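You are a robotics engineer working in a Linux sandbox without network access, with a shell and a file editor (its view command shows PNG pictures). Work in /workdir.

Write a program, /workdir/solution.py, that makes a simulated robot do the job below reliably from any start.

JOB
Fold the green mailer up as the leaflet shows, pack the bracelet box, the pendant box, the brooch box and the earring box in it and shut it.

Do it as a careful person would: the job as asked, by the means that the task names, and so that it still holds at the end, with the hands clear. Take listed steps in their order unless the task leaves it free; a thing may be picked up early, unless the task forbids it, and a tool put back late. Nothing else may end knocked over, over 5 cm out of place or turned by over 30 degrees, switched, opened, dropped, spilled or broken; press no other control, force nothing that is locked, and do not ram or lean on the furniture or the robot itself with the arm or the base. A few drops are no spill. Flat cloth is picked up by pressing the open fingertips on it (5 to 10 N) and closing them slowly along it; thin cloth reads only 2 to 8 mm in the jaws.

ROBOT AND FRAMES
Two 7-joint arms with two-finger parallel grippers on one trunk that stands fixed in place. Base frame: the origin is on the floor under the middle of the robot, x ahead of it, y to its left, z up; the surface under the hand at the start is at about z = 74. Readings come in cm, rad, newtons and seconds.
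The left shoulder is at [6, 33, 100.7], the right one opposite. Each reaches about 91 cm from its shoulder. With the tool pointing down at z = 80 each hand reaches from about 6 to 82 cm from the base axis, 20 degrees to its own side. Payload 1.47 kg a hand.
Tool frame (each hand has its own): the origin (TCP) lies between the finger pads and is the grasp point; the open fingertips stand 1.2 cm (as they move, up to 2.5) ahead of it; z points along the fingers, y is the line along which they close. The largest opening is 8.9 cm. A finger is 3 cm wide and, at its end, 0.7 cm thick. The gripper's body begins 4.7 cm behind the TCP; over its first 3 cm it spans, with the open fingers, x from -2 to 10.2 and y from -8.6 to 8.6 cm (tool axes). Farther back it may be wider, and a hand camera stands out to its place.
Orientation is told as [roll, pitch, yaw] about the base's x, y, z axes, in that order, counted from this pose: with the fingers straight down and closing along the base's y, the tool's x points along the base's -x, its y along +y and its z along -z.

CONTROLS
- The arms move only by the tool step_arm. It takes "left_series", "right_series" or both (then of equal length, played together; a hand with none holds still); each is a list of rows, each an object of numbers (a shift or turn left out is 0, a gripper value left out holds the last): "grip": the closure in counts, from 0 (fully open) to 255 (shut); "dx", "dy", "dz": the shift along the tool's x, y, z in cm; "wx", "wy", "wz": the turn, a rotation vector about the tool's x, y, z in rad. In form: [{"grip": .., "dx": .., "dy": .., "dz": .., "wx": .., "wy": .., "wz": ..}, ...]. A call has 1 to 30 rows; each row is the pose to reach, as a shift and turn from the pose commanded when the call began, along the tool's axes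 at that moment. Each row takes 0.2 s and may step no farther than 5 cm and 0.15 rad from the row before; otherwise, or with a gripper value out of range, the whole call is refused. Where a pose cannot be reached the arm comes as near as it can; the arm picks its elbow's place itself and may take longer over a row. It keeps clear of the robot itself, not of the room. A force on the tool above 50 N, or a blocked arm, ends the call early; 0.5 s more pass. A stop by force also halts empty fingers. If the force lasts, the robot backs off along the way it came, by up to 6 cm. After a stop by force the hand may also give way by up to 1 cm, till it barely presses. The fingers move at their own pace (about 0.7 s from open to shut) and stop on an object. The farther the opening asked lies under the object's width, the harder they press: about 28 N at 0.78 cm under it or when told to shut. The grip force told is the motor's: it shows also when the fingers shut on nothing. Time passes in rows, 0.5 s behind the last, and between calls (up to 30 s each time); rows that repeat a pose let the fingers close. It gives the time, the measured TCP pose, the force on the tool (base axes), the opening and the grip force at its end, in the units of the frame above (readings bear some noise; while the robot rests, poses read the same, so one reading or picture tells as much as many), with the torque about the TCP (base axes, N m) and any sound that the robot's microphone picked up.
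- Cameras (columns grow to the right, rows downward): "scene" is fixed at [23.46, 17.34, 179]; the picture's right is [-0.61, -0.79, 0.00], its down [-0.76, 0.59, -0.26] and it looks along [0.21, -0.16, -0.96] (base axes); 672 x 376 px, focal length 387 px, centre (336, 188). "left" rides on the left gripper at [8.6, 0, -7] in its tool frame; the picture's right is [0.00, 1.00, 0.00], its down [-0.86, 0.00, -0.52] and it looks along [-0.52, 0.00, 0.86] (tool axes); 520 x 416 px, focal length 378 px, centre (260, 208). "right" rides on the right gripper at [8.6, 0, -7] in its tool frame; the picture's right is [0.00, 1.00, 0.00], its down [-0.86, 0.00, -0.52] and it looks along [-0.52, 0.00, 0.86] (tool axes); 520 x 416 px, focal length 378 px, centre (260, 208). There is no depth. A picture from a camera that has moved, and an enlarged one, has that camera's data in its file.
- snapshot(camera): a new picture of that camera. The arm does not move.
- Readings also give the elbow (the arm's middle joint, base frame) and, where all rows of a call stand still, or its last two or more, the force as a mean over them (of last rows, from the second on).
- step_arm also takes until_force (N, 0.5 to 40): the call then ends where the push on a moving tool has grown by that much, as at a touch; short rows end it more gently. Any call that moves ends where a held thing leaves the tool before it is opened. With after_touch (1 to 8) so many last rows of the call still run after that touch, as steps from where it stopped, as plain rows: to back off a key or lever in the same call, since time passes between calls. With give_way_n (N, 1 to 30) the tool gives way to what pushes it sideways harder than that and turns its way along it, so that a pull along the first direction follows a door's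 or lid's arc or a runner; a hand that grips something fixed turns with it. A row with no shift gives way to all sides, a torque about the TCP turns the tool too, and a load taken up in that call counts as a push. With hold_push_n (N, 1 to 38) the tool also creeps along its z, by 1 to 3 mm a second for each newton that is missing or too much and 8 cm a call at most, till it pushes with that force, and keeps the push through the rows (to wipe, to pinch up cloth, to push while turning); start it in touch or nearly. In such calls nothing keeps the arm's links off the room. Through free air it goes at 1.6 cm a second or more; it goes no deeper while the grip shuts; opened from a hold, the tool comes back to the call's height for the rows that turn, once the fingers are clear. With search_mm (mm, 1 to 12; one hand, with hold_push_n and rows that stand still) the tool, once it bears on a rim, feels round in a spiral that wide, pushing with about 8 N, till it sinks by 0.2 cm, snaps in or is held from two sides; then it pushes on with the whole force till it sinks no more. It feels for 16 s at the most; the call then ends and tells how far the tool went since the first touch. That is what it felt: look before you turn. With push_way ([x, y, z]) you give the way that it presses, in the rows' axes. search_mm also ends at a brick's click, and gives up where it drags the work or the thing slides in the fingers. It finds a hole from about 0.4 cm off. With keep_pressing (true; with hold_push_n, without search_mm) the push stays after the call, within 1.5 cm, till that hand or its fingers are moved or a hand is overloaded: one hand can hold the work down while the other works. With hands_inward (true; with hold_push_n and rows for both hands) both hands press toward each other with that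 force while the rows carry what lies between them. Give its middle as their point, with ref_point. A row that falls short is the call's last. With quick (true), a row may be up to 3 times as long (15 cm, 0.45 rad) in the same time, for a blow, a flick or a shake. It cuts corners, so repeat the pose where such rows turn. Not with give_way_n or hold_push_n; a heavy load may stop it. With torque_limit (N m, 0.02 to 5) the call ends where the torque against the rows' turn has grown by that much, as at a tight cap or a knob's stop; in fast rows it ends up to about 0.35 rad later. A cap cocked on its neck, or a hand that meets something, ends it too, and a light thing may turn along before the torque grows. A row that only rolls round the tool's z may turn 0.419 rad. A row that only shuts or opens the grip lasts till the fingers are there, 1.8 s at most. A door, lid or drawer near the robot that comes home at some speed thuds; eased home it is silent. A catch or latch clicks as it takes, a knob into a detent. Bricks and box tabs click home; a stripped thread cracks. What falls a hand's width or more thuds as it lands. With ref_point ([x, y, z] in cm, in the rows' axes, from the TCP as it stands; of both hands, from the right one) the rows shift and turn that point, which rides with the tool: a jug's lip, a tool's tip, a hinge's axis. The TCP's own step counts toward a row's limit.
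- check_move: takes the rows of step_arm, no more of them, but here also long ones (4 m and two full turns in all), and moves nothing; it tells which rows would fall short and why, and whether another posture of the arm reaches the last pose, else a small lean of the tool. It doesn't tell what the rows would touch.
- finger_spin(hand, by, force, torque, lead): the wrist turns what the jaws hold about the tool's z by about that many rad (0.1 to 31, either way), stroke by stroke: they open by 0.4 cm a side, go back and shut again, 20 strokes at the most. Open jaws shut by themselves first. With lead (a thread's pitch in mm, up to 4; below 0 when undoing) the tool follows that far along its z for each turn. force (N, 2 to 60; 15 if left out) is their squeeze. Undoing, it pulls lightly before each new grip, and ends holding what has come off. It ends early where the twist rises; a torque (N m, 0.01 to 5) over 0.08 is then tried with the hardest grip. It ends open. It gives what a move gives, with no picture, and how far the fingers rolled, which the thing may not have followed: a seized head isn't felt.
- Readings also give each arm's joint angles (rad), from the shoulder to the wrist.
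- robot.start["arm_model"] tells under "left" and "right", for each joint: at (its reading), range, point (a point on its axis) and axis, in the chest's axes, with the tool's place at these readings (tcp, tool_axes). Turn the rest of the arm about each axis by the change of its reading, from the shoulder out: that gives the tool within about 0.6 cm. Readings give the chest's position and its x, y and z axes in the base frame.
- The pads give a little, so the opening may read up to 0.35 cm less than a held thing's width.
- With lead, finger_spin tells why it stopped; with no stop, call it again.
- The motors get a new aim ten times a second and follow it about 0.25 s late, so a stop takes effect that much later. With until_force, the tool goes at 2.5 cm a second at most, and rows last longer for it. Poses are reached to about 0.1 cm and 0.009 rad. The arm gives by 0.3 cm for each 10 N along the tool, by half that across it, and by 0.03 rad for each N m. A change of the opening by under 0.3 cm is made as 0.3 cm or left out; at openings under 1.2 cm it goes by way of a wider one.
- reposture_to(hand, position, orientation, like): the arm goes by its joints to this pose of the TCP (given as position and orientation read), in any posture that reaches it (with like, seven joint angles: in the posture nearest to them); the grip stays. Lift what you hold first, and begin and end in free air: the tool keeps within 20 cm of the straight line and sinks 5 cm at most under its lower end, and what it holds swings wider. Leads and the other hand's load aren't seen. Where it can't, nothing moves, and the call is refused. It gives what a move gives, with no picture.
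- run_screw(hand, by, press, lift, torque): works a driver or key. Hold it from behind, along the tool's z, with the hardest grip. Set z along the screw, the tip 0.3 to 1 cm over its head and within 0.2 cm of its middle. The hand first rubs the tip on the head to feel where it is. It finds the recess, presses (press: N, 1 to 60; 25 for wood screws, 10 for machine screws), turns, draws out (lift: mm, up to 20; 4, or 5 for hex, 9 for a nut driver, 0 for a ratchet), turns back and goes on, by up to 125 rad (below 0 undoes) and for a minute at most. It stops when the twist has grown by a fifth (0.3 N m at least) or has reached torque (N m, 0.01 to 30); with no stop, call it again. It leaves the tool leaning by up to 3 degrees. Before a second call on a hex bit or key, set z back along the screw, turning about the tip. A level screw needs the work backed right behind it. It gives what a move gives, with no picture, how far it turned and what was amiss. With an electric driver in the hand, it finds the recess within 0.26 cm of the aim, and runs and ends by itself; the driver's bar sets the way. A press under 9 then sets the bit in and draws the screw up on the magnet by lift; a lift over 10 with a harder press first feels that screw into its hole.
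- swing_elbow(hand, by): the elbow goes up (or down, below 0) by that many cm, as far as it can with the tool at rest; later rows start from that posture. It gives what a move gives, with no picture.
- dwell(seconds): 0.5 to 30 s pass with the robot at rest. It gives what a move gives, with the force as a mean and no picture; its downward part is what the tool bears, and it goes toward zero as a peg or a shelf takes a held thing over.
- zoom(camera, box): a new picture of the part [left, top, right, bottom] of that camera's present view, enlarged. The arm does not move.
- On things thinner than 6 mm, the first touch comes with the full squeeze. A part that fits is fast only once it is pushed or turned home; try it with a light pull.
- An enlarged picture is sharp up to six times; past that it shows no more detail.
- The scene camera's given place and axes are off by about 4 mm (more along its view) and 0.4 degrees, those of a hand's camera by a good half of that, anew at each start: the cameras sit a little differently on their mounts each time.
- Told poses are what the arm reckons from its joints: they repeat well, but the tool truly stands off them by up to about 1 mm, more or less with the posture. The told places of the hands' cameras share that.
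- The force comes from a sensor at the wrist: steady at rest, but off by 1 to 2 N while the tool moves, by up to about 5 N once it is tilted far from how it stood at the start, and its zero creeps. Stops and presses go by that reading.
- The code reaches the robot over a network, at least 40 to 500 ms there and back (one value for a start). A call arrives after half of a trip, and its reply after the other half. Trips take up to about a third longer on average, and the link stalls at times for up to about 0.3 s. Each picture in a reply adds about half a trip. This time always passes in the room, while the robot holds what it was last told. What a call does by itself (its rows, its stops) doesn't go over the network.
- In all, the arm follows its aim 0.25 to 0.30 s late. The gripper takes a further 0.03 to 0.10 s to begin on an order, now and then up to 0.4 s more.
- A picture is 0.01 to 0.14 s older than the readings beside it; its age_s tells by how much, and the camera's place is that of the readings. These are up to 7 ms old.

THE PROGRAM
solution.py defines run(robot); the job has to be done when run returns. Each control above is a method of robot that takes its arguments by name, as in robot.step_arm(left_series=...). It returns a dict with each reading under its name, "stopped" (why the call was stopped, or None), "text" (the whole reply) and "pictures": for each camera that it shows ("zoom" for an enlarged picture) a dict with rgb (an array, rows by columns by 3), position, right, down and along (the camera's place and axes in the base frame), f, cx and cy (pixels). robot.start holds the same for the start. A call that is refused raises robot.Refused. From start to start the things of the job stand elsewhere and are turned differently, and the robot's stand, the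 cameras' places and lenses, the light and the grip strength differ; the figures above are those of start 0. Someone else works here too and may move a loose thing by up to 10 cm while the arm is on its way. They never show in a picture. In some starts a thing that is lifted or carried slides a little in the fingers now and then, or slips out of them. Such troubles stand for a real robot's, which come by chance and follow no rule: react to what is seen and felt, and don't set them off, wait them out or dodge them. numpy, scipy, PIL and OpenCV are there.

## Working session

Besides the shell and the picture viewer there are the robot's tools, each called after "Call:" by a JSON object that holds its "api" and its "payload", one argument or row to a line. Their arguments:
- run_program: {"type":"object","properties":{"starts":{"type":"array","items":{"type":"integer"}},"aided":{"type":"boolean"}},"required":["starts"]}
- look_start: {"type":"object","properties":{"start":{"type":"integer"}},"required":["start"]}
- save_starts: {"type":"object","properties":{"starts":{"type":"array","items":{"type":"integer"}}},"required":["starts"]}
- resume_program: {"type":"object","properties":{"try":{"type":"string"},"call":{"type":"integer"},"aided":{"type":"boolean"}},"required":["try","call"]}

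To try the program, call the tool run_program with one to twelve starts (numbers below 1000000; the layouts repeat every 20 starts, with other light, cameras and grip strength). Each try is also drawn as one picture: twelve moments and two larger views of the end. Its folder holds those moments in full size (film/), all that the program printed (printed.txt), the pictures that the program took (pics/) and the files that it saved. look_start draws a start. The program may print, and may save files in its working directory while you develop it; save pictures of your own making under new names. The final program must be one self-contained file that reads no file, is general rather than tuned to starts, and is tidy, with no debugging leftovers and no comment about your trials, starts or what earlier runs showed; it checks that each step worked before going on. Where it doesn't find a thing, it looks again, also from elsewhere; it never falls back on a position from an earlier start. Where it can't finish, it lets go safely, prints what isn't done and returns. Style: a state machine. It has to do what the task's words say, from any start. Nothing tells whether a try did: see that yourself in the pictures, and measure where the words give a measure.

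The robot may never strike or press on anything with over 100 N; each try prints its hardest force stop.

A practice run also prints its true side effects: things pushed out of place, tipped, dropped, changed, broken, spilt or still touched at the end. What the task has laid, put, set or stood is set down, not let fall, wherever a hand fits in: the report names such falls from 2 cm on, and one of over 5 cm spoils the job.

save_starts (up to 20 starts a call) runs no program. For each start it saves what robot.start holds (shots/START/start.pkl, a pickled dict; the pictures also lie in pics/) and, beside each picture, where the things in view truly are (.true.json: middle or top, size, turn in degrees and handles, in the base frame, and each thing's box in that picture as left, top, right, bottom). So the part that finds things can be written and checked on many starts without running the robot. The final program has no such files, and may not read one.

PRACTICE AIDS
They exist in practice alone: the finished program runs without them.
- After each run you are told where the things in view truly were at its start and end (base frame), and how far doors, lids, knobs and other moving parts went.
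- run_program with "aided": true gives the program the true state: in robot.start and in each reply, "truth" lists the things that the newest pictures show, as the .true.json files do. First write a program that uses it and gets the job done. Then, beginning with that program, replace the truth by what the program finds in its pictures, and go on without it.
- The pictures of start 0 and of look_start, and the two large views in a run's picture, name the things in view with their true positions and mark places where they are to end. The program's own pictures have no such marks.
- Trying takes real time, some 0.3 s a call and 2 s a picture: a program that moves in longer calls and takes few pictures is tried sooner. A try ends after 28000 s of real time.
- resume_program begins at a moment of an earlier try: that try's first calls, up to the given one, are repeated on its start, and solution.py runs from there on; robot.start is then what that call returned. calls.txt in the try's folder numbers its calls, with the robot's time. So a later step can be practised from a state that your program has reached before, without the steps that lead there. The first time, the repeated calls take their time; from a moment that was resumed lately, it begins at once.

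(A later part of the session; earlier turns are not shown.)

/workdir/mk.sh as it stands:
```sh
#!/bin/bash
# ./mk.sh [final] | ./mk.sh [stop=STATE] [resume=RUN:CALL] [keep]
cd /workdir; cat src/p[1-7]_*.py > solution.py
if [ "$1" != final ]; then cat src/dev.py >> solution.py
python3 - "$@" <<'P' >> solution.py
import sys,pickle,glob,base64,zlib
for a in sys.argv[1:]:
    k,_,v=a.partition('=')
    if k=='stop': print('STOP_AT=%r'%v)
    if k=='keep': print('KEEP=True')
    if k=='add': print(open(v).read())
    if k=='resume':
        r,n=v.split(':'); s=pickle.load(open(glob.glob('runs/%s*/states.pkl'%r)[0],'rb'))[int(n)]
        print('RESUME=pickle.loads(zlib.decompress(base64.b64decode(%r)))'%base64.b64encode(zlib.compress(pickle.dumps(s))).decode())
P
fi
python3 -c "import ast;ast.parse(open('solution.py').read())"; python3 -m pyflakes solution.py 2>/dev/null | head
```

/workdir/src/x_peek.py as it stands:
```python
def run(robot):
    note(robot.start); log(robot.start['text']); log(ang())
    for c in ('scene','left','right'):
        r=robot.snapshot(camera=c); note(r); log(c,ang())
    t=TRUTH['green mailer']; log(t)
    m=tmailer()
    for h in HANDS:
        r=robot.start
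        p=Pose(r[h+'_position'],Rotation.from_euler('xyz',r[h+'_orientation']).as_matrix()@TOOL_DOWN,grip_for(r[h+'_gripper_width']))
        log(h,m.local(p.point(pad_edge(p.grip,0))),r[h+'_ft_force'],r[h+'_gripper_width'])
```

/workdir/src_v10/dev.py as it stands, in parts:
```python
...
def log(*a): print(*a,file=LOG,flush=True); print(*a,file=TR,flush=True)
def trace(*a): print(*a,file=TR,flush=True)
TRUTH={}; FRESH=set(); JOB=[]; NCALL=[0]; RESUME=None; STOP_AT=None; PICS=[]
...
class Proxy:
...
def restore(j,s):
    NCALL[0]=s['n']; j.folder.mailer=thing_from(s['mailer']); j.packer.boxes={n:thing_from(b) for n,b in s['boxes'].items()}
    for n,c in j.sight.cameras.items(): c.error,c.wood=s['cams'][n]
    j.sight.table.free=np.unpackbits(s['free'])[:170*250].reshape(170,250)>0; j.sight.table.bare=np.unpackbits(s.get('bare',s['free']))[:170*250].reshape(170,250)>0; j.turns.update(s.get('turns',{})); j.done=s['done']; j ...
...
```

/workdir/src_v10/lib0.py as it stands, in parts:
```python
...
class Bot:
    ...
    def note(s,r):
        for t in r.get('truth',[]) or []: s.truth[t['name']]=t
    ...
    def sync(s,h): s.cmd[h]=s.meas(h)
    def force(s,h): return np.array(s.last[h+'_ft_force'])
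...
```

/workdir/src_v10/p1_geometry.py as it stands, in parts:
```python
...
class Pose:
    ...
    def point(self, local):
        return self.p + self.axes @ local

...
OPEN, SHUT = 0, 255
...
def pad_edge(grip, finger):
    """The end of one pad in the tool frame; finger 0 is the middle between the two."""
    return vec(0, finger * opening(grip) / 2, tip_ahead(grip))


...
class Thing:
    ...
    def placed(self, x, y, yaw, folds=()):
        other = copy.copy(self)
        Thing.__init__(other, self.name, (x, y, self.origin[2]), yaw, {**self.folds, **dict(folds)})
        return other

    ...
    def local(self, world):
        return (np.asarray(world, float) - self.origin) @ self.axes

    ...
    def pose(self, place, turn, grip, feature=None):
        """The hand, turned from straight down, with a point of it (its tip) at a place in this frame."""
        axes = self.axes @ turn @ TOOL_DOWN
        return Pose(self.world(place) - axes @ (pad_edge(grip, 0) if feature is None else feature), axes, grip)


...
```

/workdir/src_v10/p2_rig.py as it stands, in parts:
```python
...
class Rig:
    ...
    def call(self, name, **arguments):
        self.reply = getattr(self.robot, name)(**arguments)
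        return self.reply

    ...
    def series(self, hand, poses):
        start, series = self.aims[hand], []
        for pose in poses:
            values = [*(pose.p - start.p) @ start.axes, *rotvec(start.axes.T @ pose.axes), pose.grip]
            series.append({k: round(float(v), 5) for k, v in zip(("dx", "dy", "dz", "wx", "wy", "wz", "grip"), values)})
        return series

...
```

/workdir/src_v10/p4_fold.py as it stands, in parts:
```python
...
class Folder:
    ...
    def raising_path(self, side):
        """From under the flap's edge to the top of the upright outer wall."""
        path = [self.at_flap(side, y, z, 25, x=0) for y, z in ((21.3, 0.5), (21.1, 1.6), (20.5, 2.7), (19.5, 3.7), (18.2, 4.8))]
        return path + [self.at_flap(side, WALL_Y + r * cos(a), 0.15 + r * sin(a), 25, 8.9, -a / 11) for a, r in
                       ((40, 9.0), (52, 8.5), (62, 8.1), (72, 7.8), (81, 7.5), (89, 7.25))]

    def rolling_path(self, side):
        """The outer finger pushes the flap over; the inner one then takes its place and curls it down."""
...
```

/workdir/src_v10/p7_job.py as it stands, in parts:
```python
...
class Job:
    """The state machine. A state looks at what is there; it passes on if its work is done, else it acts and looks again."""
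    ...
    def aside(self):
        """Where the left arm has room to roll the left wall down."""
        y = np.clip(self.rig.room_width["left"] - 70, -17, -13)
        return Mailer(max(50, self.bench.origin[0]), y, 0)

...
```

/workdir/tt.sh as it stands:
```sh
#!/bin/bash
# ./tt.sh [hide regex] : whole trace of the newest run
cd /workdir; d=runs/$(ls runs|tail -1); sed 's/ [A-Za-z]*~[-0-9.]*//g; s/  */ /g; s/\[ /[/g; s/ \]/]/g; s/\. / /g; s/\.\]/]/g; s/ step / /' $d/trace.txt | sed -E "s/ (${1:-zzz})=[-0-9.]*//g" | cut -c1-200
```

Call:
{"api": "resume_program", "payload": {
  "try": "098_start140",
  "call": 236,
  "aided": true
}}

```text
start 140: the program ran to its end; ended at 524 s after 3 calls; force stops 0; side effects: mailer right front ear is still touched; mailer right back ear is still touched; mailer left inner is still touched; picture: runs/100_start140/film.png
truly, at the start (base frame, cm): green mailer middle [35.7, 1.6, 74.1], turned -126.0 degrees; bracelet box middle [36.1, 38.7, 74.8], turned -138.0 degrees; green mailer inside top [36.1, 1.3, 74.3], turned -126.0 degrees; pendant box middle [59.0, -26.3, 74.8], turned 133.0 degrees; brooch box middle [29.7, -32.3, 74.8], turned -165.0 degrees; earring box middle [60.0, 17.8, 74.8], turned -160.0 degrees; green mailer left wall top middle [45.1, 14.6, 74.1], turned to 0.0 degrees (shut 90.0, open 0.0); green mailer left outer wall middle [43.2, 12.0, 74.1], turned to -0.0 degrees (shut 90.0, open 0.0); green mailer left inner wall middle [47.0, 17.3, 74.1], turned to 0.0 degrees (shut 90.0, open 0.0); green mailer left front ear middle [35.9, 16.2, 74.1], turned to -0.0 degrees (shut 90.0, open 0.0); green mailer left back ear middle [49.6, 6.4, 74.1], turned to 0.0 degrees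 (shut 90.0, open 0.0); green mailer right lid wing middle [43.3, -17.3, 74.1], turned to 0.0 degrees (shut 90.0, open 0.0); green mailer right back ear middle [35.6, -13.1, 74.1], turned to 0.0 degrees (shut 90.0, open 0.0); green mailer lid middle [49.6, -8.4, 74.1], turned to -0.0 degrees (shut 90.0, open 0.0); green mailer front wall middle [28.8, 6.6, 74.1], turned to 0.0 degrees (shut 90.0, open 0.0); green mailer back wall middle [42.7, -3.5, 74.1], turned to -0.0 degrees (shut 90.0, open 0.0)
truly, at the end (base frame, cm): green mailer middle [50.4, -14.2, 74.1], turned -89.0 degrees; bracelet box middle [36.1, 38.7, 74.8], turned -138.0 degrees; green mailer inside top [50.8, -14.1, 74.3], turned -89.0 degrees; pendant box middle [62.6, -27.1, 74.8], turned 133.0 degrees; brooch box middle [29.7, -32.3, 74.8], turned -165.0 degrees; earring box middle [62.1, 20.0, 74.8], turned -160.0 degrees; green mailer left inner wall middle [50.2, -3.7, 79.7], turned to 3.6 degrees (shut 90.0, open 0.0); green mailer right front ear middle [47.1, -23.1, 77.1], turned to 105.2 degrees (shut 90.0, open 0.0); green mailer right back ear middle [54.0, -22.9, 77.1], turned to 105.0 degrees (shut 90.0, open 0.0); green mailer right outer wall middle [50.6, -26.5, 75.7], turned to 31.1 degrees (shut 90.0, open 0.0); green mailer left wall top middle [50.1, -0.7, 78.7], turned to 110.0 degrees (shut 90.0, open 0.0); green mailer left front ear middle [46.8, -5.0, 77.2], turned to 95.3 degrees (shut 90.0, open 0.0); green mailer left outer wall middle [50.1, -2.3, 76.3], turned to 47.7 degrees (shut 90.0, open 0.0); green mailer right wall top middle [50.7, -29.3, 77.4], turned to 1.0 degrees (shut 90.0, open 0.0); green mailer left lid wing middle [56.5, -3.2, 85.6], turned to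 0.1 degrees (shut 90.0, open 0.0); green mailer right inner wall middle [50.7, -32.0, 79.1], turned to 1.1 degrees (shut 90.0, open 0.0)
truly, parts that move: green mailer left wall top turns from 90 (shut) to 0 (open) degrees: 0 at the start, 0 to 110 on the way, 110 at the end; green mailer left outer wall turns from 90 (shut) to 0 (open) degrees: -0 at the start, -0 to 83.5 on the way, 47.7 at the end; green mailer left inner wall turns from 90 (shut) to 0 (open) degrees: 0 at the start, 0 to 3.8 on the way, 3.6 at the end; green mailer left front ear turns from 90 (shut) to 0 (open) degrees: -0 at the start, -28.8 to 149.4 on the way, 95.3 at the end; green mailer left back ear turns from 90 (shut) to 0 (open) degrees: 0 at the start, -33.6 to 144.2 on the way, 94.7 at the end; green mailer right lid wing turns from 90 (shut) to 0 (open) degrees: 0 at the start, 0 to 0.5 on the way, 0.4 at the end; green mailer right back ear turns from 90 (shut) to 0 (open) degrees: 0 at the start, -33.6 to 145.5 on the way, 105 at the end; green mailer lid turns from 90 (shut) to 0 (open) degrees: -0 at the start, -0 to 8.7 on the way, 0.4 at the end
```

```bash
cd /workdir && cat runs/100_start140/log.txt | cut -c1-250; ls runs/100_start140/pics
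```

```text
time_s: 523.7
left_position: [49.37, -4.63, 82.39]
left_orientation: [-0.203, -0.138, 0.002]
left_ft_force: [-4.8, 6.2, 12.8]
left_torque: [0.49, 0.2, 0.0]
left_gripper_width: 4.35
left_grip_force: 4.4
left_joint angles: [0.192, 0.461, 0.524, 2.028, -0.305, 0.494, -2.257]
left_elbow: [22.32, 27.2, 124.9]
right_position: [50.4, -22.32, 78.2]
right_orientation: [0.005, -0.16, -0.002]
right_ft_force: [-2.3, -0.4, 18.9]
right_still pressing with: 20
right_torque: [0.13, -0.01, -0.13]
right_gripper_width: 0.51
right_grip_force: 26.6
right_joint angles: [-0.012, 0.23, 0.232, 2.431, -0.246, 0.335, -2.704]
right_elbow: [17.69, -31.9, 128.11]
left joints allow a turn about the tool's z of: [1.222, -6.283]
chest position: [-0.06, 0.02, 100.7]
chest axes: [[1.0, 0.0, 0.0007], [0.0, 1.0, -0.0003], [-0.0007, 0.0003, 1.0]]
fr=85.4 ba=86.0 Lfe=95.3 Lbe=94.7 Lo=47.7 Lt=109.8 Li=3.8 Rfe=105.2 Rbe=105.0 Ro=31.1
scene fr=85.5 ba=86.0 Lfe=95.3 Lbe=94.7 Lo=47.7 Lt=109.8 Li=3.8 Rfe~105.2 Rbe=105.0 Ro~31.1
left fr=85.5 ba=86.0 Lfe=95.3 Lbe=94.7 Lo=47.7 Lt=109.9 Li=3.7 Rfe~105.2 Rbe=105.0 Ro~31.1
right fr=85.4 ba=86.0 Lfe=95.3 Lbe~94.7 Lo=47.7 Lt=110.0 Li=3.7 Rfe=105.2 Rbe=105.0 Ro=31.1
{'name': 'green mailer', 'centre': [50.4, -14.2, 74.1], 'size': [19.6, 11.3, 0.3], 'yaw': -89.0, 'tilt': 0, 'foot_top_z': [74.0, 74.3]}
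left [-0.55  9.11  6.11] [-4.8, 6.2, 12.8] 4.35
right [ 0.25 -8.11  1.77] [-2.3, -0.4, 18.9] 0.51
281_scene.json
281_scene.png
282_left.json
282_left.png
283_right.json
283_right.png
```

Call:
{"api": "resume_program", "payload": {
  "try": "098_start140",
  "call": 225,
  "aided": true
}}

```text
start 140: the program ran to its end; ended at 490 s after 3 calls; force stops 0; side effects: none; picture: runs/101_start140/film.png
truly, at the start (base frame, cm): green mailer middle [35.7, 1.6, 74.1], turned -126.0 degrees; bracelet box middle [36.1, 38.7, 74.8], turned -138.0 degrees; green mailer inside top [36.1, 1.3, 74.3], turned -126.0 degrees; pendant box middle [59.0, -26.3, 74.8], turned 133.0 degrees; brooch box middle [29.7, -32.3, 74.8], turned -165.0 degrees; earring box middle [60.0, 17.8, 74.8], turned -160.0 degrees; green mailer left wall top middle [45.1, 14.6, 74.1], turned to 0.0 degrees (shut 90.0, open 0.0); green mailer left outer wall middle [43.2, 12.0, 74.1], turned to -0.0 degrees (shut 90.0, open 0.0); green mailer left inner wall middle [47.0, 17.3, 74.1], turned to 0.0 degrees (shut 90.0, open 0.0); green mailer left front ear middle [35.9, 16.2, 74.1], turned to -0.0 degrees (shut 90.0, open 0.0); green mailer left back ear middle [49.6, 6.4, 74.1], turned to 0.0 degrees (shut 90.0, open 0.0); green mailer right lid wing middle [43.3, -17.3, 74.1], turned to 0.0 degrees (shut 90.0, open 0.0); green mailer right back ear middle [35.6, -13.1, 74.1], turned to 0.0 degrees (shut 90.0, open 0.0); green mailer lid middle [49.6, -8.4, 74.1], turned to -0.0 degrees (shut 90.0, open 0.0); green mailer front wall middle [28.8, 6.6, 74.1], turned to 0.0 degrees (shut 90.0, open 0.0); green mailer back wall middle [42.7, -3.5, 74.1], turned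 to -0.0 degrees (shut 90.0, open 0.0)
truly, at the end (base frame, cm): green mailer middle [44.3, 0.0, 74.1], turned -91.0 degrees; bracelet box middle [36.1, 38.7, 74.8], turned -138.0 degrees; green mailer inside top [44.7, 0.0, 74.3], turned -91.0 degrees; pendant box middle [62.6, -27.1, 74.8], turned 133.0 degrees; earring box middle [62.1, 20.0, 74.8], turned -160.0 degrees; green mailer right lid wing middle [51.8, -10.9, 85.4], turned to 0.4 degrees (shut 90.0, open 0.0); green mailer right front ear middle [40.4, -10.0, 77.4], turned to 76.1 degrees (shut 90.0, open 0.0); green mailer right wall top middle [44.1, -14.6, 78.2], turned to 1.3 degrees (shut 90.0, open 0.0); green mailer right back ear middle [48.0, -10.2, 77.4], turned to 74.0 degrees (shut 90.0, open 0.0); green mailer right inner wall middle [44.1, -16.9, 80.4], turned to 1.4 degrees (shut 90.0, open 0.0); green mailer right outer wall middle [44.1, -12.1, 76.1], turned to 40.2 degrees (shut 90.0, open 0.0); green mailer lid middle [51.9, 0.0, 85.4], turned to 0.6 degrees (shut 90.0, open 0.0); green mailer front wall middle [38.1, 0.1, 77.0], turned to 79.8 degrees (shut 90.0, open 0.0); green mailer back wall middle [50.4, 0.0, 77.1], turned to 79.5 degrees (shut 90.0, open 0.0); green mailer tuck flap middle [53.3, 0.0, 93.3], turned to 1.1 degrees (shut 90.0, open 0.0); green mailer left front ear middle [40.6, 10.2, 77.4], turned to 76.3 degrees (shut 90.0, open 0.0)
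truly, parts that move: green mailer left wall top turns from 90 (shut) to 0 (open) degrees: 0 at the start, 0 to 0 on the way, 0 at the end; green mailer left outer wall turns from 90 (shut) to 0 (open) degrees: -0 at the start, -0 to 3 on the way, 0.4 at the end; green mailer left inner wall turns from 90 (shut) to 0 (open) degrees: 0 at the start, 0 to 0 on the way, 0 at the end; green mailer left front ear turns from 90 (shut) to 0 (open) degrees: -0 at the start, -28.8 to 149.4 on the way, 76.3 at the end; green mailer left back ear turns from 90 (shut) to 0 (open) degrees: 0 at the start, -33.6 to 144.2 on the way, 73.4 at the end; green mailer right lid wing turns from 90 (shut) to 0 (open) degrees: 0 at the start, 0 to 0.5 on the way, 0.4 at the end; green mailer right back ear turns from 90 (shut) to 0 (open) degrees: 0 at the start, -33.6 to 145.5 on the way, 74 at the end; green mailer lid turns from 90 (shut) to 0 (open) degrees: -0 at the start, -0 to 8.7 on the way, 0.6 at the end
```

```bash
cd /workdir && tail -7 runs/101_start140/log.txt | cut -c1-250; ./mk.sh resume=099:221 stop=right_wall
```

```text
fr=79.8 ba=79.5 Lfe=76.3 Lbe=73.4 Rbe=74.0
scene fr=79.8 ba=79.5 Lfe=76.3 Lbe=73.4 Rbe=74.0
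left fr=79.8 ba=79.5 Lfe=76.3 Lbe~73.4 Rfe=76.1 Rbe=74.0 Ro=40.2
right fr=79.8 ba=79.5 Lfe=76.3 Lbe~73.4 Rfe=76.1 Rbe=74.0 Ro=40.2
{'name': 'green mailer', 'centre': [44.3, 0.0, 74.1], 'size': [19.6, 11.3, 0.3], 'yaw': -91.0, 'tilt': 0, 'foot_top_z': [74.0, 74.3]}
left [-2.77 28.9  27.87] [-0.6, -0.4, 0.2] 8.88
right [ 0.01 -9.52  8.41] [0.4, -0.8, -0.2] 3.27
```

Call:
{"api": "resume_program", "payload": {
  "try": "098_start140",
  "call": 218,
  "aided": true
}}

```text
start 140: the program ran to its end; ended at 555 s after 37 calls; force stops 0; side effects: none; picture: runs/102_start140/film.png
truly, at the start (base frame, cm): green mailer middle [35.7, 1.6, 74.1], turned -126.0 degrees; bracelet box middle [36.1, 38.7, 74.8], turned -138.0 degrees; green mailer inside top [36.1, 1.3, 74.3], turned -126.0 degrees; pendant box middle [59.0, -26.3, 74.8], turned 133.0 degrees; brooch box middle [29.7, -32.3, 74.8], turned -165.0 degrees; earring box middle [60.0, 17.8, 74.8], turned -160.0 degrees; green mailer left wall top middle [45.1, 14.6, 74.1], turned to 0.0 degrees (shut 90.0, open 0.0); green mailer left outer wall middle [43.2, 12.0, 74.1], turned to -0.0 degrees (shut 90.0, open 0.0); green mailer left inner wall middle [47.0, 17.3, 74.1], turned to 0.0 degrees (shut 90.0, open 0.0); green mailer left front ear middle [35.9, 16.2, 74.1], turned to -0.0 degrees (shut 90.0, open 0.0); green mailer left back ear middle [49.6, 6.4, 74.1], turned to 0.0 degrees (shut 90.0, open 0.0); green mailer right lid wing middle [43.3, -17.3, 74.1], turned to 0.0 degrees (shut 90.0, open 0.0); green mailer right back ear middle [35.6, -13.1, 74.1], turned to 0.0 degrees (shut 90.0, open 0.0); green mailer lid middle [49.6, -8.4, 74.1], turned to -0.0 degrees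 (shut 90.0, open 0.0); green mailer front wall middle [28.8, 6.6, 74.1], turned to 0.0 degrees (shut 90.0, open 0.0); green mailer back wall middle [42.7, -3.5, 74.1], turned to -0.0 degrees (shut 90.0, open 0.0)
truly, at the end (base frame, cm): green mailer middle [49.9, -13.6, 74.1], turned -90.0 degrees; bracelet box middle [36.1, 38.7, 74.8], turned -138.0 degrees; green mailer inside top [50.3, -13.6, 74.3], turned -90.0 degrees; pendant box middle [62.6, -27.1, 74.8], turned 133.0 degrees; brooch box middle [29.7, -32.3, 74.8], turned -165.0 degrees; earring box middle [62.1, 20.0, 74.8], turned -160.0 degrees; green mailer right lid wing middle [55.7, -24.4, 85.6], turned to 0.4 degrees (shut 90.0, open 0.0); green mailer tuck flap middle [55.7, -13.5, 93.6], turned to 1.1 degrees (shut 90.0, open 0.0); green mailer right inner wall middle [50.0, -31.8, 78.6], turned to 1.1 degrees (shut 90.0, open 0.0); green mailer right front ear middle [46.8, -23.4, 77.0], turned to 82.0 degrees (shut 90.0, open 0.0); green mailer lid middle [55.7, -13.5, 85.5], turned to 0.2 degrees (shut 90.0, open 0.0); green mailer right wall top middle [50.0, -28.9, 77.0], turned to 1.0 degrees (shut 90.0, open 0.0); green mailer right outer wall middle [50.0, -26.0, 75.5], turned to 27.5 degrees (shut 90.0, open 0.0); green mailer right back ear middle [53.2, -23.4, 77.0], turned to 82.4 degrees (shut 90.0, open 0.0); green mailer front wall middle [44.2, -13.6, 77.1], turned to 89.2 degrees (shut 90.0, open 0.0); gold box neck middle [48.0, -45.0, 75.7], turned -84.0 degrees
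truly, parts that move: green mailer left wall top turns from 90 (shut) to 0 (open) degrees: 0 at the start, 0 to 98.1 on the way, 88.1 at the end; green mailer left outer wall turns from 90 (shut) to 0 (open) degrees: -0 at the start, -0 to 90.5 on the way, 89.5 at the end; green mailer left inner wall turns from 90 (shut) to 0 (open) degrees: 0 at the start, 0 to 109.4 on the way, 91.2 at the end; green mailer left front ear turns from 90 (shut) to 0 (open) degrees: -0 at the start, -28.8 to 149.4 on the way, 89.5 at the end; green mailer left back ear turns from 90 (shut) to 0 (open) degrees: 0 at the start, -33.6 to 144.2 on the way, 89.5 at the end; green mailer right lid wing turns from 90 (shut) to 0 (open) degrees: 0 at the start, 0 to 0.5 on the way, 0.4 at the end; green mailer right back ear turns from 90 (shut) to 0 (open) degrees: 0 at the start, -33.6 to 145.5 on the way, 82.4 at the end; green mailer lid turns from 90 (shut) to 0 (open) degrees: -0 at the start, -0 to 8.7 on the way, 0.2 at the end
```

```bash
cd /workdir && ./mk.sh add=src/x_peek.py
```

```text
(no output)
```

Call:
{"api": "resume_program", "payload": {
  "try": "098_start140",
  "call": 228,
  "aided": true
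}}

```text
start 140: the program ran to its end; ended at 497 s after 3 calls; force stops 0; side effects: mailer right front ear is still touched; mailer right back ear is still touched; picture: runs/103_start140/film.png
truly, at the start (base frame, cm): green mailer middle [35.7, 1.6, 74.1], turned -126.0 degrees; bracelet box middle [36.1, 38.7, 74.8], turned -138.0 degrees; green mailer inside top [36.1, 1.3, 74.3], turned -126.0 degrees; pendant box middle [59.0, -26.3, 74.8], turned 133.0 degrees; brooch box middle [29.7, -32.3, 74.8], turned -165.0 degrees; earring box middle [60.0, 17.8, 74.8], turned -160.0 degrees; green mailer left wall top middle [45.1, 14.6, 74.1], turned to 0.0 degrees (shut 90.0, open 0.0); green mailer left outer wall middle [43.2, 12.0, 74.1], turned to -0.0 degrees (shut 90.0, open 0.0); green mailer left inner wall middle [47.0, 17.3, 74.1], turned to 0.0 degrees (shut 90.0, open 0.0); green mailer left front ear middle [35.9, 16.2, 74.1], turned to -0.0 degrees (shut 90.0, open 0.0); green mailer left back ear middle [49.6, 6.4, 74.1], turned to 0.0 degrees (shut 90.0, open 0.0); green mailer right lid wing middle [43.3, -17.3, 74.1], turned to 0.0 degrees (shut 90.0, open 0.0); green mailer right back ear middle [35.6, -13.1, 74.1], turned to 0.0 degrees (shut 90.0, open 0.0); green mailer lid middle [49.6, -8.4, 74.1], turned to -0.0 degrees (shut 90.0, open 0.0); green mailer front wall middle [28.8, 6.6, 74.1], turned to 0.0 degrees (shut 90.0, open 0.0); green mailer back wall middle [42.7, -3.5, 74.1], turned to -0.0 degrees (shut 90.0, open 0.0)
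truly, at the end (base frame, cm): green mailer middle [50.0, -13.0, 74.2], turned -90.0 degrees; bracelet box middle [36.1, 38.7, 74.8], turned -138.0 degrees; green mailer inside top [50.4, -13.0, 74.3], turned -90.0 degrees; pendant box middle [62.6, -27.1, 74.8], turned 133.0 degrees; brooch box middle [29.7, -32.3, 74.8], turned -165.0 degrees; earring box middle [62.1, 20.0, 74.8], turned -160.0 degrees; green mailer right outer wall middle [49.9, -25.3, 75.7], turned to 30.7 degrees (shut 90.0, open 0.0); green mailer right front ear middle [46.2, -22.5, 77.4], turned to 88.7 degrees (shut 90.0, open 0.0); green mailer right back ear middle [53.7, -22.5, 77.4], turned to 88.9 degrees (shut 90.0, open 0.0); green mailer right wall top middle [49.9, -28.2, 77.4], turned to 1.1 degrees (shut 90.0, open 0.0); green mailer right inner wall middle [49.9, -30.9, 79.1], turned to 1.2 degrees (shut 90.0, open 0.0); green mailer right lid wing middle [57.7, -23.9, 85.4], turned to 0.4 degrees (shut 90.0, open 0.0); green mailer front wall middle [43.8, -12.9, 77.0], turned to 79.3 degrees (shut 90.0, open 0.0); green mailer back wall middle [56.2, -13.0, 77.1], turned to 79.1 degrees (shut 90.0, open 0.0); green mailer lid middle [57.7, -13.0, 85.3], turned to 0.4 degrees (shut 90.0, open 0.0); green mailer left front ear middle [46.2, -2.9, 77.4], turned to 76.1 degrees (shut 90.0, open 0.0)
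truly, parts that move: green mailer left wall top turns from 90 (shut) to 0 (open) degrees: 0 at the start, 0 to 0 on the way, 0 at the end; green mailer left outer wall turns from 90 (shut) to 0 (open) degrees: -0 at the start, -0 to -0 on the way, -0 at the end; green mailer left inner wall turns from 90 (shut) to 0 (open) degrees: 0 at the start, 0 to 0 on the way, 0 at the end; green mailer left front ear turns from 90 (shut) to 0 (open) degrees: -0 at the start, -0 to 76.3 on the way, 76.1 at the end; green mailer left back ear turns from 90 (shut) to 0 (open) degrees: 0 at the start, 0 to 73.2 on the way, 73.1 at the end; green mailer right lid wing turns from 90 (shut) to 0 (open) degrees: 0 at the start, 0 to 0.4 on the way, 0.4 at the end; green mailer right back ear turns from 90 (shut) to 0 (open) degrees: 0 at the start, 0 to 88.9 on the way, 88.9 at the end; green mailer lid turns from 90 (shut) to 0 (open) degrees: -0 at the start, -0 to 0.6 on the way, 0.4 at the end
```

Call:
{"api": "resume_program", "payload": {
  "try": "098_start140",
  "call": 233,
  "aided": true
}}

```text
start 140: the program ran to its end; ended at 510 s after 3 calls; force stops 0; side effects: mailer right front ear is still touched; mailer right back ear is still touched; mailer left inner is still touched; picture: runs/104_start140/film.png
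truly, at the start (base frame, cm): green mailer middle [35.7, 1.6, 74.1], turned -126.0 degrees; bracelet box middle [36.1, 38.7, 74.8], turned -138.0 degrees; green mailer inside top [36.1, 1.3, 74.3], turned -126.0 degrees; pendant box middle [59.0, -26.3, 74.8], turned 133.0 degrees; brooch box middle [29.7, -32.3, 74.8], turned -165.0 degrees; earring box middle [60.0, 17.8, 74.8], turned -160.0 degrees; green mailer left wall top middle [45.1, 14.6, 74.1], turned to 0.0 degrees (shut 90.0, open 0.0); green mailer left outer wall middle [43.2, 12.0, 74.1], turned to -0.0 degrees (shut 90.0, open 0.0); green mailer left inner wall middle [47.0, 17.3, 74.1], turned to 0.0 degrees (shut 90.0, open 0.0); green mailer left front ear middle [35.9, 16.2, 74.1], turned to -0.0 degrees (shut 90.0, open 0.0); green mailer left back ear middle [49.6, 6.4, 74.1], turned to 0.0 degrees (shut 90.0, open 0.0); green mailer right lid wing middle [43.3, -17.3, 74.1], turned to 0.0 degrees (shut 90.0, open 0.0); green mailer right back ear middle [35.6, -13.1, 74.1], turned to 0.0 degrees (shut 90.0, open 0.0); green mailer lid middle [49.6, -8.4, 74.1], turned to -0.0 degrees (shut 90.0, open 0.0); green mailer front wall middle [28.8, 6.6, 74.1], turned to 0.0 degrees (shut 90.0, open 0.0); green mailer back wall middle [42.7, -3.5, 74.1], turned to -0.0 degrees (shut 90.0, open 0.0)
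truly, at the end (base frame, cm): green mailer middle [50.0, -13.2, 74.2], turned -90.0 degrees; bracelet box middle [36.1, 38.7, 74.8], turned -138.0 degrees; green mailer inside top [50.4, -13.2, 74.3], turned -90.0 degrees; pendant box middle [62.6, -27.1, 74.8], turned 133.0 degrees; brooch box middle [29.7, -32.3, 74.8], turned -165.0 degrees; green mailer left inner wall middle [50.0, 6.1, 75.3], turned to 2.6 degrees (shut 90.0, open 0.0); green mailer left wall top middle [50.0, 2.9, 74.7], turned to 3.0 degrees (shut 90.0, open 0.0); green mailer right outer wall middle [50.0, -25.6, 75.7], turned to 30.7 degrees (shut 90.0, open 0.0); green mailer right front ear middle [46.3, -22.6, 77.4], turned to 91.2 degrees (shut 90.0, open 0.0); green mailer right back ear middle [53.7, -22.6, 77.4], turned to 91.3 degrees (shut 90.0, open 0.0); green mailer right wall top middle [50.0, -28.4, 77.4], turned to 1.1 degrees (shut 90.0, open 0.0); green mailer left outer wall middle [50.0, -0.4, 74.4], turned to 5.2 degrees (shut 90.0, open 0.0); green mailer left back ear middle [53.8, -3.0, 77.4], turned to 73.1 degrees (shut 90.0, open 0.0); green mailer right inner wall middle [50.0, -31.1, 79.1], turned to 1.2 degrees (shut 90.0, open 0.0); green mailer left front ear middle [46.2, -3.1, 77.4], turned to 76.1 degrees (shut 90.0, open 0.0); green mailer right lid wing middle [57.7, -24.1, 85.4], turned to 0.4 degrees (shut 90.0, open 0.0)
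truly, parts that move: green mailer left wall top turns from 90 (shut) to 0 (open) degrees: 0 at the start, 0 to 3 on the way, 3 at the end; green mailer left outer wall turns from 90 (shut) to 0 (open) degrees: -0 at the start, -0 to 5.2 on the way, 5.2 at the end; green mailer left inner wall turns from 90 (shut) to 0 (open) degrees: 0 at the start, 0 to 2.6 on the way, 2.6 at the end; green mailer left front ear turns from 90 (shut) to 0 (open) degrees: -0 at the start, -0 to 76.3 on the way, 76.1 at the end; green mailer left back ear turns from 90 (shut) to 0 (open) degrees: 0 at the start, 0 to 73.2 on the way, 73.1 at the end; green mailer right lid wing turns from 90 (shut) to 0 (open) degrees: 0 at the start, 0 to 0.4 on the way, 0.4 at the end; green mailer right back ear turns from 90 (shut) to 0 (open) degrees: 0 at the start, 0 to 91.3 on the way, 91.3 at the end; green mailer lid turns from 90 (shut) to 0 (open) degrees: -0 at the start, -0 to 0.6 on the way, 0.4 at the end
```

Call:
{"api": "resume_program", "payload": {
  "try": "098_start140",
  "call": 235,
  "aided": true
}}

```text
start 140: the program ran to its end; ended at 520 s after 3 calls; force stops 0; side effects: mailer is still touched; mailer right front ear is still touched; mailer right back ear is still touched; mailer right side is still touched; mailer left inner is still touched; picture: runs/105_start140/film.png
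truly, at the start (base frame, cm): green mailer middle [35.7, 1.6, 74.1], turned -126.0 degrees; bracelet box middle [36.1, 38.7, 74.8], turned -138.0 degrees; green mailer inside top [36.1, 1.3, 74.3], turned -126.0 degrees; pendant box middle [59.0, -26.3, 74.8], turned 133.0 degrees; brooch box middle [29.7, -32.3, 74.8], turned -165.0 degrees; earring box middle [60.0, 17.8, 74.8], turned -160.0 degrees; green mailer left wall top middle [45.1, 14.6, 74.1], turned to 0.0 degrees (shut 90.0, open 0.0); green mailer left outer wall middle [43.2, 12.0, 74.1], turned to -0.0 degrees (shut 90.0, open 0.0); green mailer left inner wall middle [47.0, 17.3, 74.1], turned to 0.0 degrees (shut 90.0, open 0.0); green mailer left front ear middle [35.9, 16.2, 74.1], turned to -0.0 degrees (shut 90.0, open 0.0); green mailer left back ear middle [49.6, 6.4, 74.1], turned to 0.0 degrees (shut 90.0, open 0.0); green mailer right lid wing middle [43.3, -17.3, 74.1], turned to 0.0 degrees (shut 90.0, open 0.0); green mailer right back ear middle [35.6, -13.1, 74.1], turned to 0.0 degrees (shut 90.0, open 0.0); green mailer lid middle [49.6, -8.4, 74.1], turned to -0.0 degrees (shut 90.0, open 0.0); green mailer front wall middle [28.8, 6.6, 74.1], turned to 0.0 degrees (shut 90.0, open 0.0); green mailer back wall middle [42.7, -3.5, 74.1], turned to -0.0 degrees (shut 90.0, open 0.0)
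truly, at the end (base frame, cm): green mailer middle [49.9, -13.2, 74.2], turned -89.0 degrees; bracelet box middle [36.1, 38.7, 74.8], turned -138.0 degrees; green mailer inside top [50.3, -13.1, 74.3], turned -89.0 degrees; pendant box middle [62.6, -27.1, 74.8], turned 133.0 degrees; brooch box middle [29.7, -32.3, 74.8], turned -165.0 degrees; earring box middle [62.1, 20.0, 74.8], turned -160.0 degrees; green mailer right front ear middle [46.8, -22.6, 77.1], turned to 92.5 degrees (shut 90.0, open 0.0); green mailer right outer wall middle [50.1, -25.5, 75.7], turned to 30.7 degrees (shut 90.0, open 0.0); green mailer right back ear middle [53.3, -22.5, 77.1], turned to 92.2 degrees (shut 90.0, open 0.0); green mailer left inner wall middle [49.7, -3.4, 83.6], turned to 2.8 degrees (shut 90.0, open 0.0); green mailer left wall top middle [49.7, -3.1, 80.4], turned to 3.6 degrees (shut 90.0, open 0.0); green mailer right wall top middle [50.2, -28.4, 77.4], turned to 1.1 degrees (shut 90.0, open 0.0); green mailer left lid wing middle [55.7, -2.2, 85.6], turned to 0.1 degrees (shut 90.0, open 0.0); green mailer left outer wall middle [49.7, -3.2, 77.1], turned to 88.0 degrees (shut 90.0, open 0.0); green mailer left front ear middle [46.4, -3.7, 77.1], turned to 89.3 degrees (shut 90.0, open 0.0); green mailer right inner wall middle [50.2, -31.1, 79.1], turned to 1.2 degrees (shut 90.0, open 0.0)
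truly, parts that move: green mailer left wall top turns from 90 (shut) to 0 (open) degrees: 0 at the start, 0 to 3.9 on the way, 3.6 at the end; green mailer left outer wall turns from 90 (shut) to 0 (open) degrees: -0 at the start, -0 to 88 on the way, 88 at the end; green mailer left inner wall turns from 90 (shut) to 0 (open) degrees: 0 at the start, 0 to 2.9 on the way, 2.8 at the end; green mailer left front ear turns from 90 (shut) to 0 (open) degrees: -0 at the start, -0 to 89.3 on the way, 89.3 at the end; green mailer left back ear turns from 90 (shut) to 0 (open) degrees: 0 at the start, 0 to 89.3 on the way, 89.3 at the end; green mailer right lid wing turns from 90 (shut) to 0 (open) degrees: 0 at the start, 0 to 0.4 on the way, 0.4 at the end; green mailer right back ear turns from 90 (shut) to 0 (open) degrees: 0 at the start, 0 to 92.2 on the way, 92.2 at the end; green mailer lid turns from 90 (shut) to 0 (open) degrees: -0 at the start, -0 to -0 on the way, -0 at the end
```

```bash
cd /workdir && for r in 103 104 105; do tail -6 runs/${r}_start140/log.txt | cut -c1-250; echo; done
```

```text
scene fr=79.3 ba=79.1 Lfe=76.1 Lbe~73.1 Rfe=88.5 Rbe=88.6 Ro=30.7
left fr=79.3 ba=79.1 Lfe=76.1 Lbe~73.1 Rfe=88.7 Rbe=88.8 Ro=30.7
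right fr=79.3 ba=79.1 Lfe=76.1 Lbe~73.1 Rfe=88.7 Rbe=88.9 Ro=30.7
{'name': 'green mailer', 'centre': [50.0, -13.0, 74.2], 'size': [19.6, 11.3, 0.3], 'yaw': -90.0, 'tilt': 0, 'foot_top_z': [74.0, 74.3]}
left [-7.98 41.95 27.87] [-0.6, -0.5, 0.1] 8.88
right [ 0.21 -9.51  1.29] [0.7, -0.5, 0.6] 0.33

scene fr=79.6 ba=79.0 Lfe=76.1 Lbe=73.1 Lo=5.2 Lt=3.0 Li=2.6 Rfe=91.2 Rbe=91.2 Ro=30.7
left fr=79.6 ba=79.0 Lfe=76.1 Lbe=73.1 Lo=5.2 Lt=3.0 Li=2.6 Rfe=91.2 Rbe=91.2 Ro=30.7
right fr=79.6 ba=79.0 Lfe=76.1 Lbe=73.1 Lo=5.2 Lt=3.0 Li=2.6 Rfe=91.2 Rbe=91.3 Ro=30.7
{'name': 'green mailer', 'centre': [50.0, -13.2, 74.2], 'size': [19.6, 11.3, 0.3], 'yaw': -90.0, 'tilt': 0, 'foot_top_z': [74.0, 74.3]}
left [-0.08 17.38  2.4 ] [-0.9, 2.1, 0.0] 8.88
right [ 0.27 -9.3   1.28] [0.6, -2.9, 0.7] 0.33

scene fr=87.7 ba=87.7 Lfe=89.3 Lbe=89.3 Lo=88.0 Lt=3.6 Li=2.8 Rfe=92.5 Rbe=92.2 Ro=30.7
left fr=87.7 ba=87.7 Lfe=89.3 Lbe~89.3 Lo=88.0 Lt=3.6 Li=2.8 Rfe=92.5 Rbe=92.2 Ro=30.7
right fr=87.7 ba=88.3 Lfe=89.3 Lbe~89.3 Lo=88.0 Lt=3.6 Li=2.8 Rfe=92.5 Rbe=92.2 Ro=30.7
{'name': 'green mailer', 'centre': [49.9, -13.2, 74.2], 'size': [19.6, 11.3, 0.3], 'yaw': -89.0, 'tilt': 0, 'foot_top_z': [74.0, 74.3]}
left [-0.42  6.03  9.35] [-0.4, 0.6, -0.2] 8.88
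right [ 0.26 -9.17  0.53] [-6.2, -3.6, 19.2] 0.33
```

```bash
cd /workdir && cat > src/x_roll.py <<'E'
def run(robot):
    note(robot.start); j=Job(Proxy(robot)); j.robot=j.rig.robot; JOB.append(j); restore(j,RESUME)
    f,rig=j.folder,j.rig
    a=j.aside(); f.mailer=f.mailer.placed(*a.origin[:2],a.yaw); log(a.origin)
    rig.aims['left']=f.raising_path(1)[-1]; rig.sync('right',SHUT)
    rows=rig.rows({'left':f.rolling_path(1)},1.0,0.13)['left']
    for cut in CUTS:
        part,rows=rows[:cut],rows[cut:]
        r=rig.call('step_arm',left_series=rig.series('left',part)); rig.aims['left']=part[-1]
        p=rig.pose('right'); t=TRUTH['green mailer']
        trace('      R',f.mailer.local(p.point(pad_edge(p.grip,0))),rig.force('right'),'tilt',t.get('tilt'),t.get('foot_top_z'))
CUTS=[1]*10
E
./mk.sh resume=099:221 add=src/x_roll.py
```

```text
(no output)
```

Call:
{"api": "resume_program", "payload": {
  "try": "098_start140",
  "call": 235,
  "aided": true
}}

```text
start 140: the program ran to its end; ended at 530 s after 10 calls; force stops 0; side effects: mailer is still touched; mailer right front ear is still touched; mailer right back ear is still touched; mailer right side is still touched; mailer left inner is still touched; picture: runs/106_start140/film.png
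truly, at the start (base frame, cm): green mailer middle [35.7, 1.6, 74.1], turned -126.0 degrees; bracelet box middle [36.1, 38.7, 74.8], turned -138.0 degrees; green mailer inside top [36.1, 1.3, 74.3], turned -126.0 degrees; pendant box middle [59.0, -26.3, 74.8], turned 133.0 degrees; brooch box middle [29.7, -32.3, 74.8], turned -165.0 degrees; earring box middle [60.0, 17.8, 74.8], turned -160.0 degrees; green mailer left wall top middle [45.1, 14.6, 74.1], turned to 0.0 degrees (shut 90.0, open 0.0); green mailer left outer wall middle [43.2, 12.0, 74.1], turned to -0.0 degrees (shut 90.0, open 0.0); green mailer left inner wall middle [47.0, 17.3, 74.1], turned to 0.0 degrees (shut 90.0, open 0.0); green mailer left front ear middle [35.9, 16.2, 74.1], turned to -0.0 degrees (shut 90.0, open 0.0); green mailer left back ear middle [49.6, 6.4, 74.1], turned to 0.0 degrees (shut 90.0, open 0.0); green mailer right lid wing middle [43.3, -17.3, 74.1], turned to 0.0 degrees (shut 90.0, open 0.0); green mailer right back ear middle [35.6, -13.1, 74.1], turned to 0.0 degrees (shut 90.0, open 0.0); green mailer lid middle [49.6, -8.4, 74.1], turned to -0.0 degrees (shut 90.0, open 0.0); green mailer front wall middle [28.8, 6.6, 74.1], turned to 0.0 degrees (shut 90.0, open 0.0); green mailer back wall middle [42.7, -3.5, 74.1], turned to -0.0 degrees (shut 90.0, open 0.0)
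truly, at the end (base frame, cm): green mailer middle [50.0, -13.2, 74.1], turned -89.0 degrees; bracelet box middle [36.1, 38.7, 74.8], turned -138.0 degrees; green mailer inside top [50.4, -13.2, 74.3], turned -89.0 degrees; pendant box middle [62.6, -27.1, 74.8], turned 133.0 degrees; brooch box middle [29.7, -32.3, 74.8], turned -165.0 degrees; earring box middle [62.1, 20.0, 74.8], turned -160.0 degrees; green mailer right front ear middle [46.9, -22.7, 77.1], turned to 92.5 degrees (shut 90.0, open 0.0); green mailer left inner wall middle [49.9, -6.5, 80.5], turned to 7.7 degrees (shut 90.0, open 0.0); green mailer right outer wall middle [50.2, -25.6, 75.7], turned to 30.7 degrees (shut 90.0, open 0.0); green mailer right back ear middle [53.4, -22.6, 77.0], turned to 92.2 degrees (shut 90.0, open 0.0); green mailer left wall top middle [49.9, -3.3, 80.1], turned to 79.9 degrees (shut 90.0, open 0.0); green mailer right wall top middle [50.3, -28.4, 77.4], turned to 1.1 degrees (shut 90.0, open 0.0); green mailer left outer wall middle [49.8, -3.2, 77.1], turned to 85.9 degrees (shut 90.0, open 0.0); green mailer left front ear middle [46.6, -3.8, 77.1], turned to 89.1 degrees (shut 90.0, open 0.0); green mailer left back ear middle [53.1, -3.6, 77.0], turned to 89.1 degrees (shut 90.0, open 0.0); green mailer lid middle [56.0, -13.1, 85.5], turned to 0.4 degrees (shut 90.0, open 0.0)
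truly, parts that move: green mailer left wall top turns from 90 (shut) to 0 (open) degrees: 0 at the start, 0 to 80.4 on the way, 79.9 at the end; green mailer left outer wall turns from 90 (shut) to 0 (open) degrees: -0 at the start, -0 to 90.5 on the way, 85.9 at the end; green mailer left inner wall turns from 90 (shut) to 0 (open) degrees: 0 at the start, 0 to 9.2 on the way, 7.7 at the end; green mailer left front ear turns from 90 (shut) to 0 (open) degrees: -0 at the start, -0 to 90.2 on the way, 89.1 at the end; green mailer left back ear turns from 90 (shut) to 0 (open) degrees: 0 at the start, 0 to 90.2 on the way, 89.1 at the end; green mailer right lid wing turns from 90 (shut) to 0 (open) degrees: 0 at the start, 0 to 0.4 on the way, 0.4 at the end; green mailer right back ear turns from 90 (shut) to 0 (open) degrees: 0 at the start, 0 to 92.2 on the way, 92.2 at the end; green mailer lid turns from 90 (shut) to 0 (open) degrees: -0 at the start, -0 to 0.4 on the way, 0.4 at the end
```

```bash
cd /workdir && ./tt.sh
```

```text
[50 -13 74]
 #222 l 1 [-0.59 5.31 9.28] F [-2 4.8 2.4] w8.91 | [-0.1 -0.2 0.1] 1 fr=87.7 ba=88.3 Lfe=90.1 Lo=90.5 Lt=9.4 Li=3.5 Rfe=92.5 Rbe=92.1 Ro=30.7
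 R [0.33 -9.36 0.52] [-5.6 -3.7 19] tilt 0 [74.0, 74.3]
 #223 l 1 [-0.36 4.96 8.87] F [-1.1 7.9 2] w8.28 | [0 -0.2 0.2] 1 fr=87.7 ba=88.3 Lfe=90.2 Lbe=90.2 Lo=90.5 Lt=32.4 Li=7.4 Rfe=92.5 Rbe=92.2 Ro=30.7
 R [0.42 -9.46 0.52] [-4.8 -4.6 19.7] tilt 0 [74.0, 74.3]
 #224 l 1 [-0.45 4.21 8.44] F [-0.7 1.1 3.5] w6.21 | [0 -0.2 0.1] 1 fr=87.7 ba=88.3 Lfe=90.0 Lo=90.4 Lt=62.3 Li=8.1 Rfe=92.5 Rbe=92.2 Ro=30.7
 R [0.44 -9.48 0.51] [-4.4 -4.8 18] tilt 0 [74.0, 74.3]
 #225 l 1 [-0.39 4.3 7.74] F [-1.1 -0.2 3] w4.08 | [0 -0.2 0.1] 1 fr=87.7 ba=88.3 Lfe=89.8 Lo=90.3 Lt=71.6 Li=9.0 Rfe=92.5 Rbe=92.2 Ro=30.7
 R [0.45 -9.48 0.51] [-4.5 -4.9 18.1] tilt 0 [74.0, 74.3]
 #226 l 1 [-0.47 4.44 7.42] F [-1.5 -0.6 2.2] w2.19 | [0 -0.2 0.1] 1 fr=87.7 ba=88.3 Lfe=89.5 Lbe=89.5 Lo=89.9 Lt=73.5 Li=8.6 Rfe=92.5 Rbe=92.2 Ro=30.7
 R [0.45 -9.47 0.51] [-4.2 -4.8 17.9] tilt 0 [74.0, 74.3]
 #227 l 1 [-0.37 5.03 7.25] F [-0.4 -0.6 1.9] w0.00 | [0 -0.2 0.1] 1 fr=87.7 ba=88.3 Lfe=89.4 Lbe=89.4 Lo=89.0 Lt=72.9 Li=8.6 Rfe=92.5 Rbe=92.2 Ro=30.7
 R [0.45 -9.47 0.51] [-4.3 -4.6 19.1] tilt 0 [74.0, 74.3]
 #228 l 1 [-0.37 5.57 7.07] F [-1.2 -0.4 1.7] w0.00 | [0 -0.2 0.1] 1 fr=87.7 ba=88.3 Lfe=88.8 Lbe=88.9 Lo=83.7 Lt=79.8 Li=9.2 Rfe=92.5 Rbe=92.2 Ro=30.7
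 R [0.46 -9.47 0.51] [-5.9 -4.6 22] tilt 0 [74.0, 74.3]
 #229 l 1 [-0.34 5.56 7.01] F [-1.2 -0.3 1.9] w0.00 | [0 -0.2 0.1] 1 fr=87.7 ba=88.3 Lfe=88.9 Lbe=88.9 Lo=84.0 Lt=80.4 Li=8.7 Rfe=92.5 Rbe=92.2 Ro=30.7
 R [0.46 -9.47 0.51] [-4 -4.4 17.8] tilt 0 [74.0, 74.3]
 #230 l 1 [-0.32 5.43 6.99] F [0 0 1.1] w0.00 | [0 -0.2 0.1] 1 fr=87.7 ba=88.3 Lfe=89.0 Lbe=89.0 Lo=85.3 Lt=80.1 Li=8.2 Rfe=92.5 Rbe=92.2 Ro=30.7
 R [0.47 -9.46 0.51] [-5.6 -4.7 21.5] tilt 0 [74.0, 74.3]
 #231 l 1 [-0.36 5.4 7.05] F [-0.7 -0.3 1.3] w0.00 | [0 -0.2 0.1] 1 fr=87.7 ba=88.3 Lfe=89.1 Lbe=89.1 Lo=85.8 Lt=79.9 Li=7.7 Rfe=92.5 Rbe=92.2 Ro=30.7
 R [0.47 -9.46 0.51] [-4 -4.4 19.8] tilt 0 [74.0, 74.3]
```

```bash
cd /workdir && sed -i 's/^CUTS=.*/CUTS=[4,3,3,3]/' src/x_roll.py && ./mk.sh resume=099:221 add=src/x_roll.py
```

```text
(no output)
```

Call:
{"api": "resume_program", "payload": {
  "try": "098_start140",
  "call": 235,
  "aided": true
}}

```text
start 140: the program ran to its end; ended at 525 s after 4 calls; force stops 0; side effects: mailer is still touched; mailer right front ear is still touched; mailer right back ear is still touched; mailer right side is still touched; mailer left inner is still touched; picture: runs/107_start140/film.png
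truly, at the start (base frame, cm): green mailer middle [35.7, 1.6, 74.1], turned -126.0 degrees; bracelet box middle [36.1, 38.7, 74.8], turned -138.0 degrees; green mailer inside top [36.1, 1.3, 74.3], turned -126.0 degrees; pendant box middle [59.0, -26.3, 74.8], turned 133.0 degrees; brooch box middle [29.7, -32.3, 74.8], turned -165.0 degrees; earring box middle [60.0, 17.8, 74.8], turned -160.0 degrees; green mailer left wall top middle [45.1, 14.6, 74.1], turned to 0.0 degrees (shut 90.0, open 0.0); green mailer left outer wall middle [43.2, 12.0, 74.1], turned to -0.0 degrees (shut 90.0, open 0.0); green mailer left inner wall middle [47.0, 17.3, 74.1], turned to 0.0 degrees (shut 90.0, open 0.0); green mailer left front ear middle [35.9, 16.2, 74.1], turned to -0.0 degrees (shut 90.0, open 0.0); green mailer left back ear middle [49.6, 6.4, 74.1], turned to 0.0 degrees (shut 90.0, open 0.0); green mailer right lid wing middle [43.3, -17.3, 74.1], turned to 0.0 degrees (shut 90.0, open 0.0); green mailer right back ear middle [35.6, -13.1, 74.1], turned to 0.0 degrees (shut 90.0, open 0.0); green mailer lid middle [49.6, -8.4, 74.1], turned to -0.0 degrees (shut 90.0, open 0.0); green mailer front wall middle [28.8, 6.6, 74.1], turned to 0.0 degrees (shut 90.0, open 0.0); green mailer back wall middle [42.7, -3.5, 74.1], turned to -0.0 degrees (shut 90.0, open 0.0)
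truly, at the end (base frame, cm): green mailer middle [50.0, -13.3, 74.1], turned -89.0 degrees; bracelet box middle [36.1, 38.7, 74.8], turned -138.0 degrees; green mailer inside top [50.4, -13.3, 74.3], turned -89.0 degrees; pendant box middle [62.6, -27.1, 74.8], turned 133.0 degrees; brooch box middle [29.7, -32.3, 74.8], turned -165.0 degrees; earring box middle [62.1, 20.0, 74.8], turned -160.0 degrees; green mailer left inner wall middle [49.9, -6.6, 80.5], turned to 7.5 degrees (shut 90.0, open 0.0); green mailer right front ear middle [46.9, -22.7, 77.1], turned to 92.5 degrees (shut 90.0, open 0.0); green mailer right outer wall middle [50.2, -25.6, 75.7], turned to 30.7 degrees (shut 90.0, open 0.0); green mailer right back ear middle [53.4, -22.6, 77.0], turned to 92.2 degrees (shut 90.0, open 0.0); green mailer left wall top middle [49.9, -3.4, 80.1], turned to 80.6 degrees (shut 90.0, open 0.0); green mailer right wall top middle [50.3, -28.5, 77.4], turned to 1.1 degrees (shut 90.0, open 0.0); green mailer left outer wall middle [49.9, -3.3, 77.1], turned to 86.5 degrees (shut 90.0, open 0.0); green mailer left front ear middle [46.6, -3.8, 77.1], turned to 89.1 degrees (shut 90.0, open 0.0); green mailer left back ear middle [53.1, -3.7, 77.0], turned to 89.2 degrees (shut 90.0, open 0.0); green mailer right inner wall middle [50.3, -31.2, 79.1], turned to 1.2 degrees (shut 90.0, open 0.0)
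truly, parts that move: green mailer left wall top turns from 90 (shut) to 0 (open) degrees: 0 at the start, 0 to 84 on the way, 80.6 at the end; green mailer left outer wall turns from 90 (shut) to 0 (open) degrees: -0 at the start, -0 to 90.1 on the way, 86.5 at the end; green mailer left inner wall turns from 90 (shut) to 0 (open) degrees: 0 at the start, 0 to 9.6 on the way, 7.5 at the end; green mailer left front ear turns from 90 (shut) to 0 (open) degrees: -0 at the start, -0 to 89.7 on the way, 89.1 at the end; green mailer left back ear turns from 90 (shut) to 0 (open) degrees: 0 at the start, 0 to 89.3 on the way, 89.2 at the end; green mailer right lid wing turns from 90 (shut) to 0 (open) degrees: 0 at the start, 0 to 0.4 on the way, 0.4 at the end; green mailer right back ear turns from 90 (shut) to 0 (open) degrees: 0 at the start, 0 to 92.2 on the way, 92.2 at the end; green mailer lid turns from 90 (shut) to 0 (open) degrees: -0 at the start, -0 to 0.4 on the way, 0.4 at the end
```

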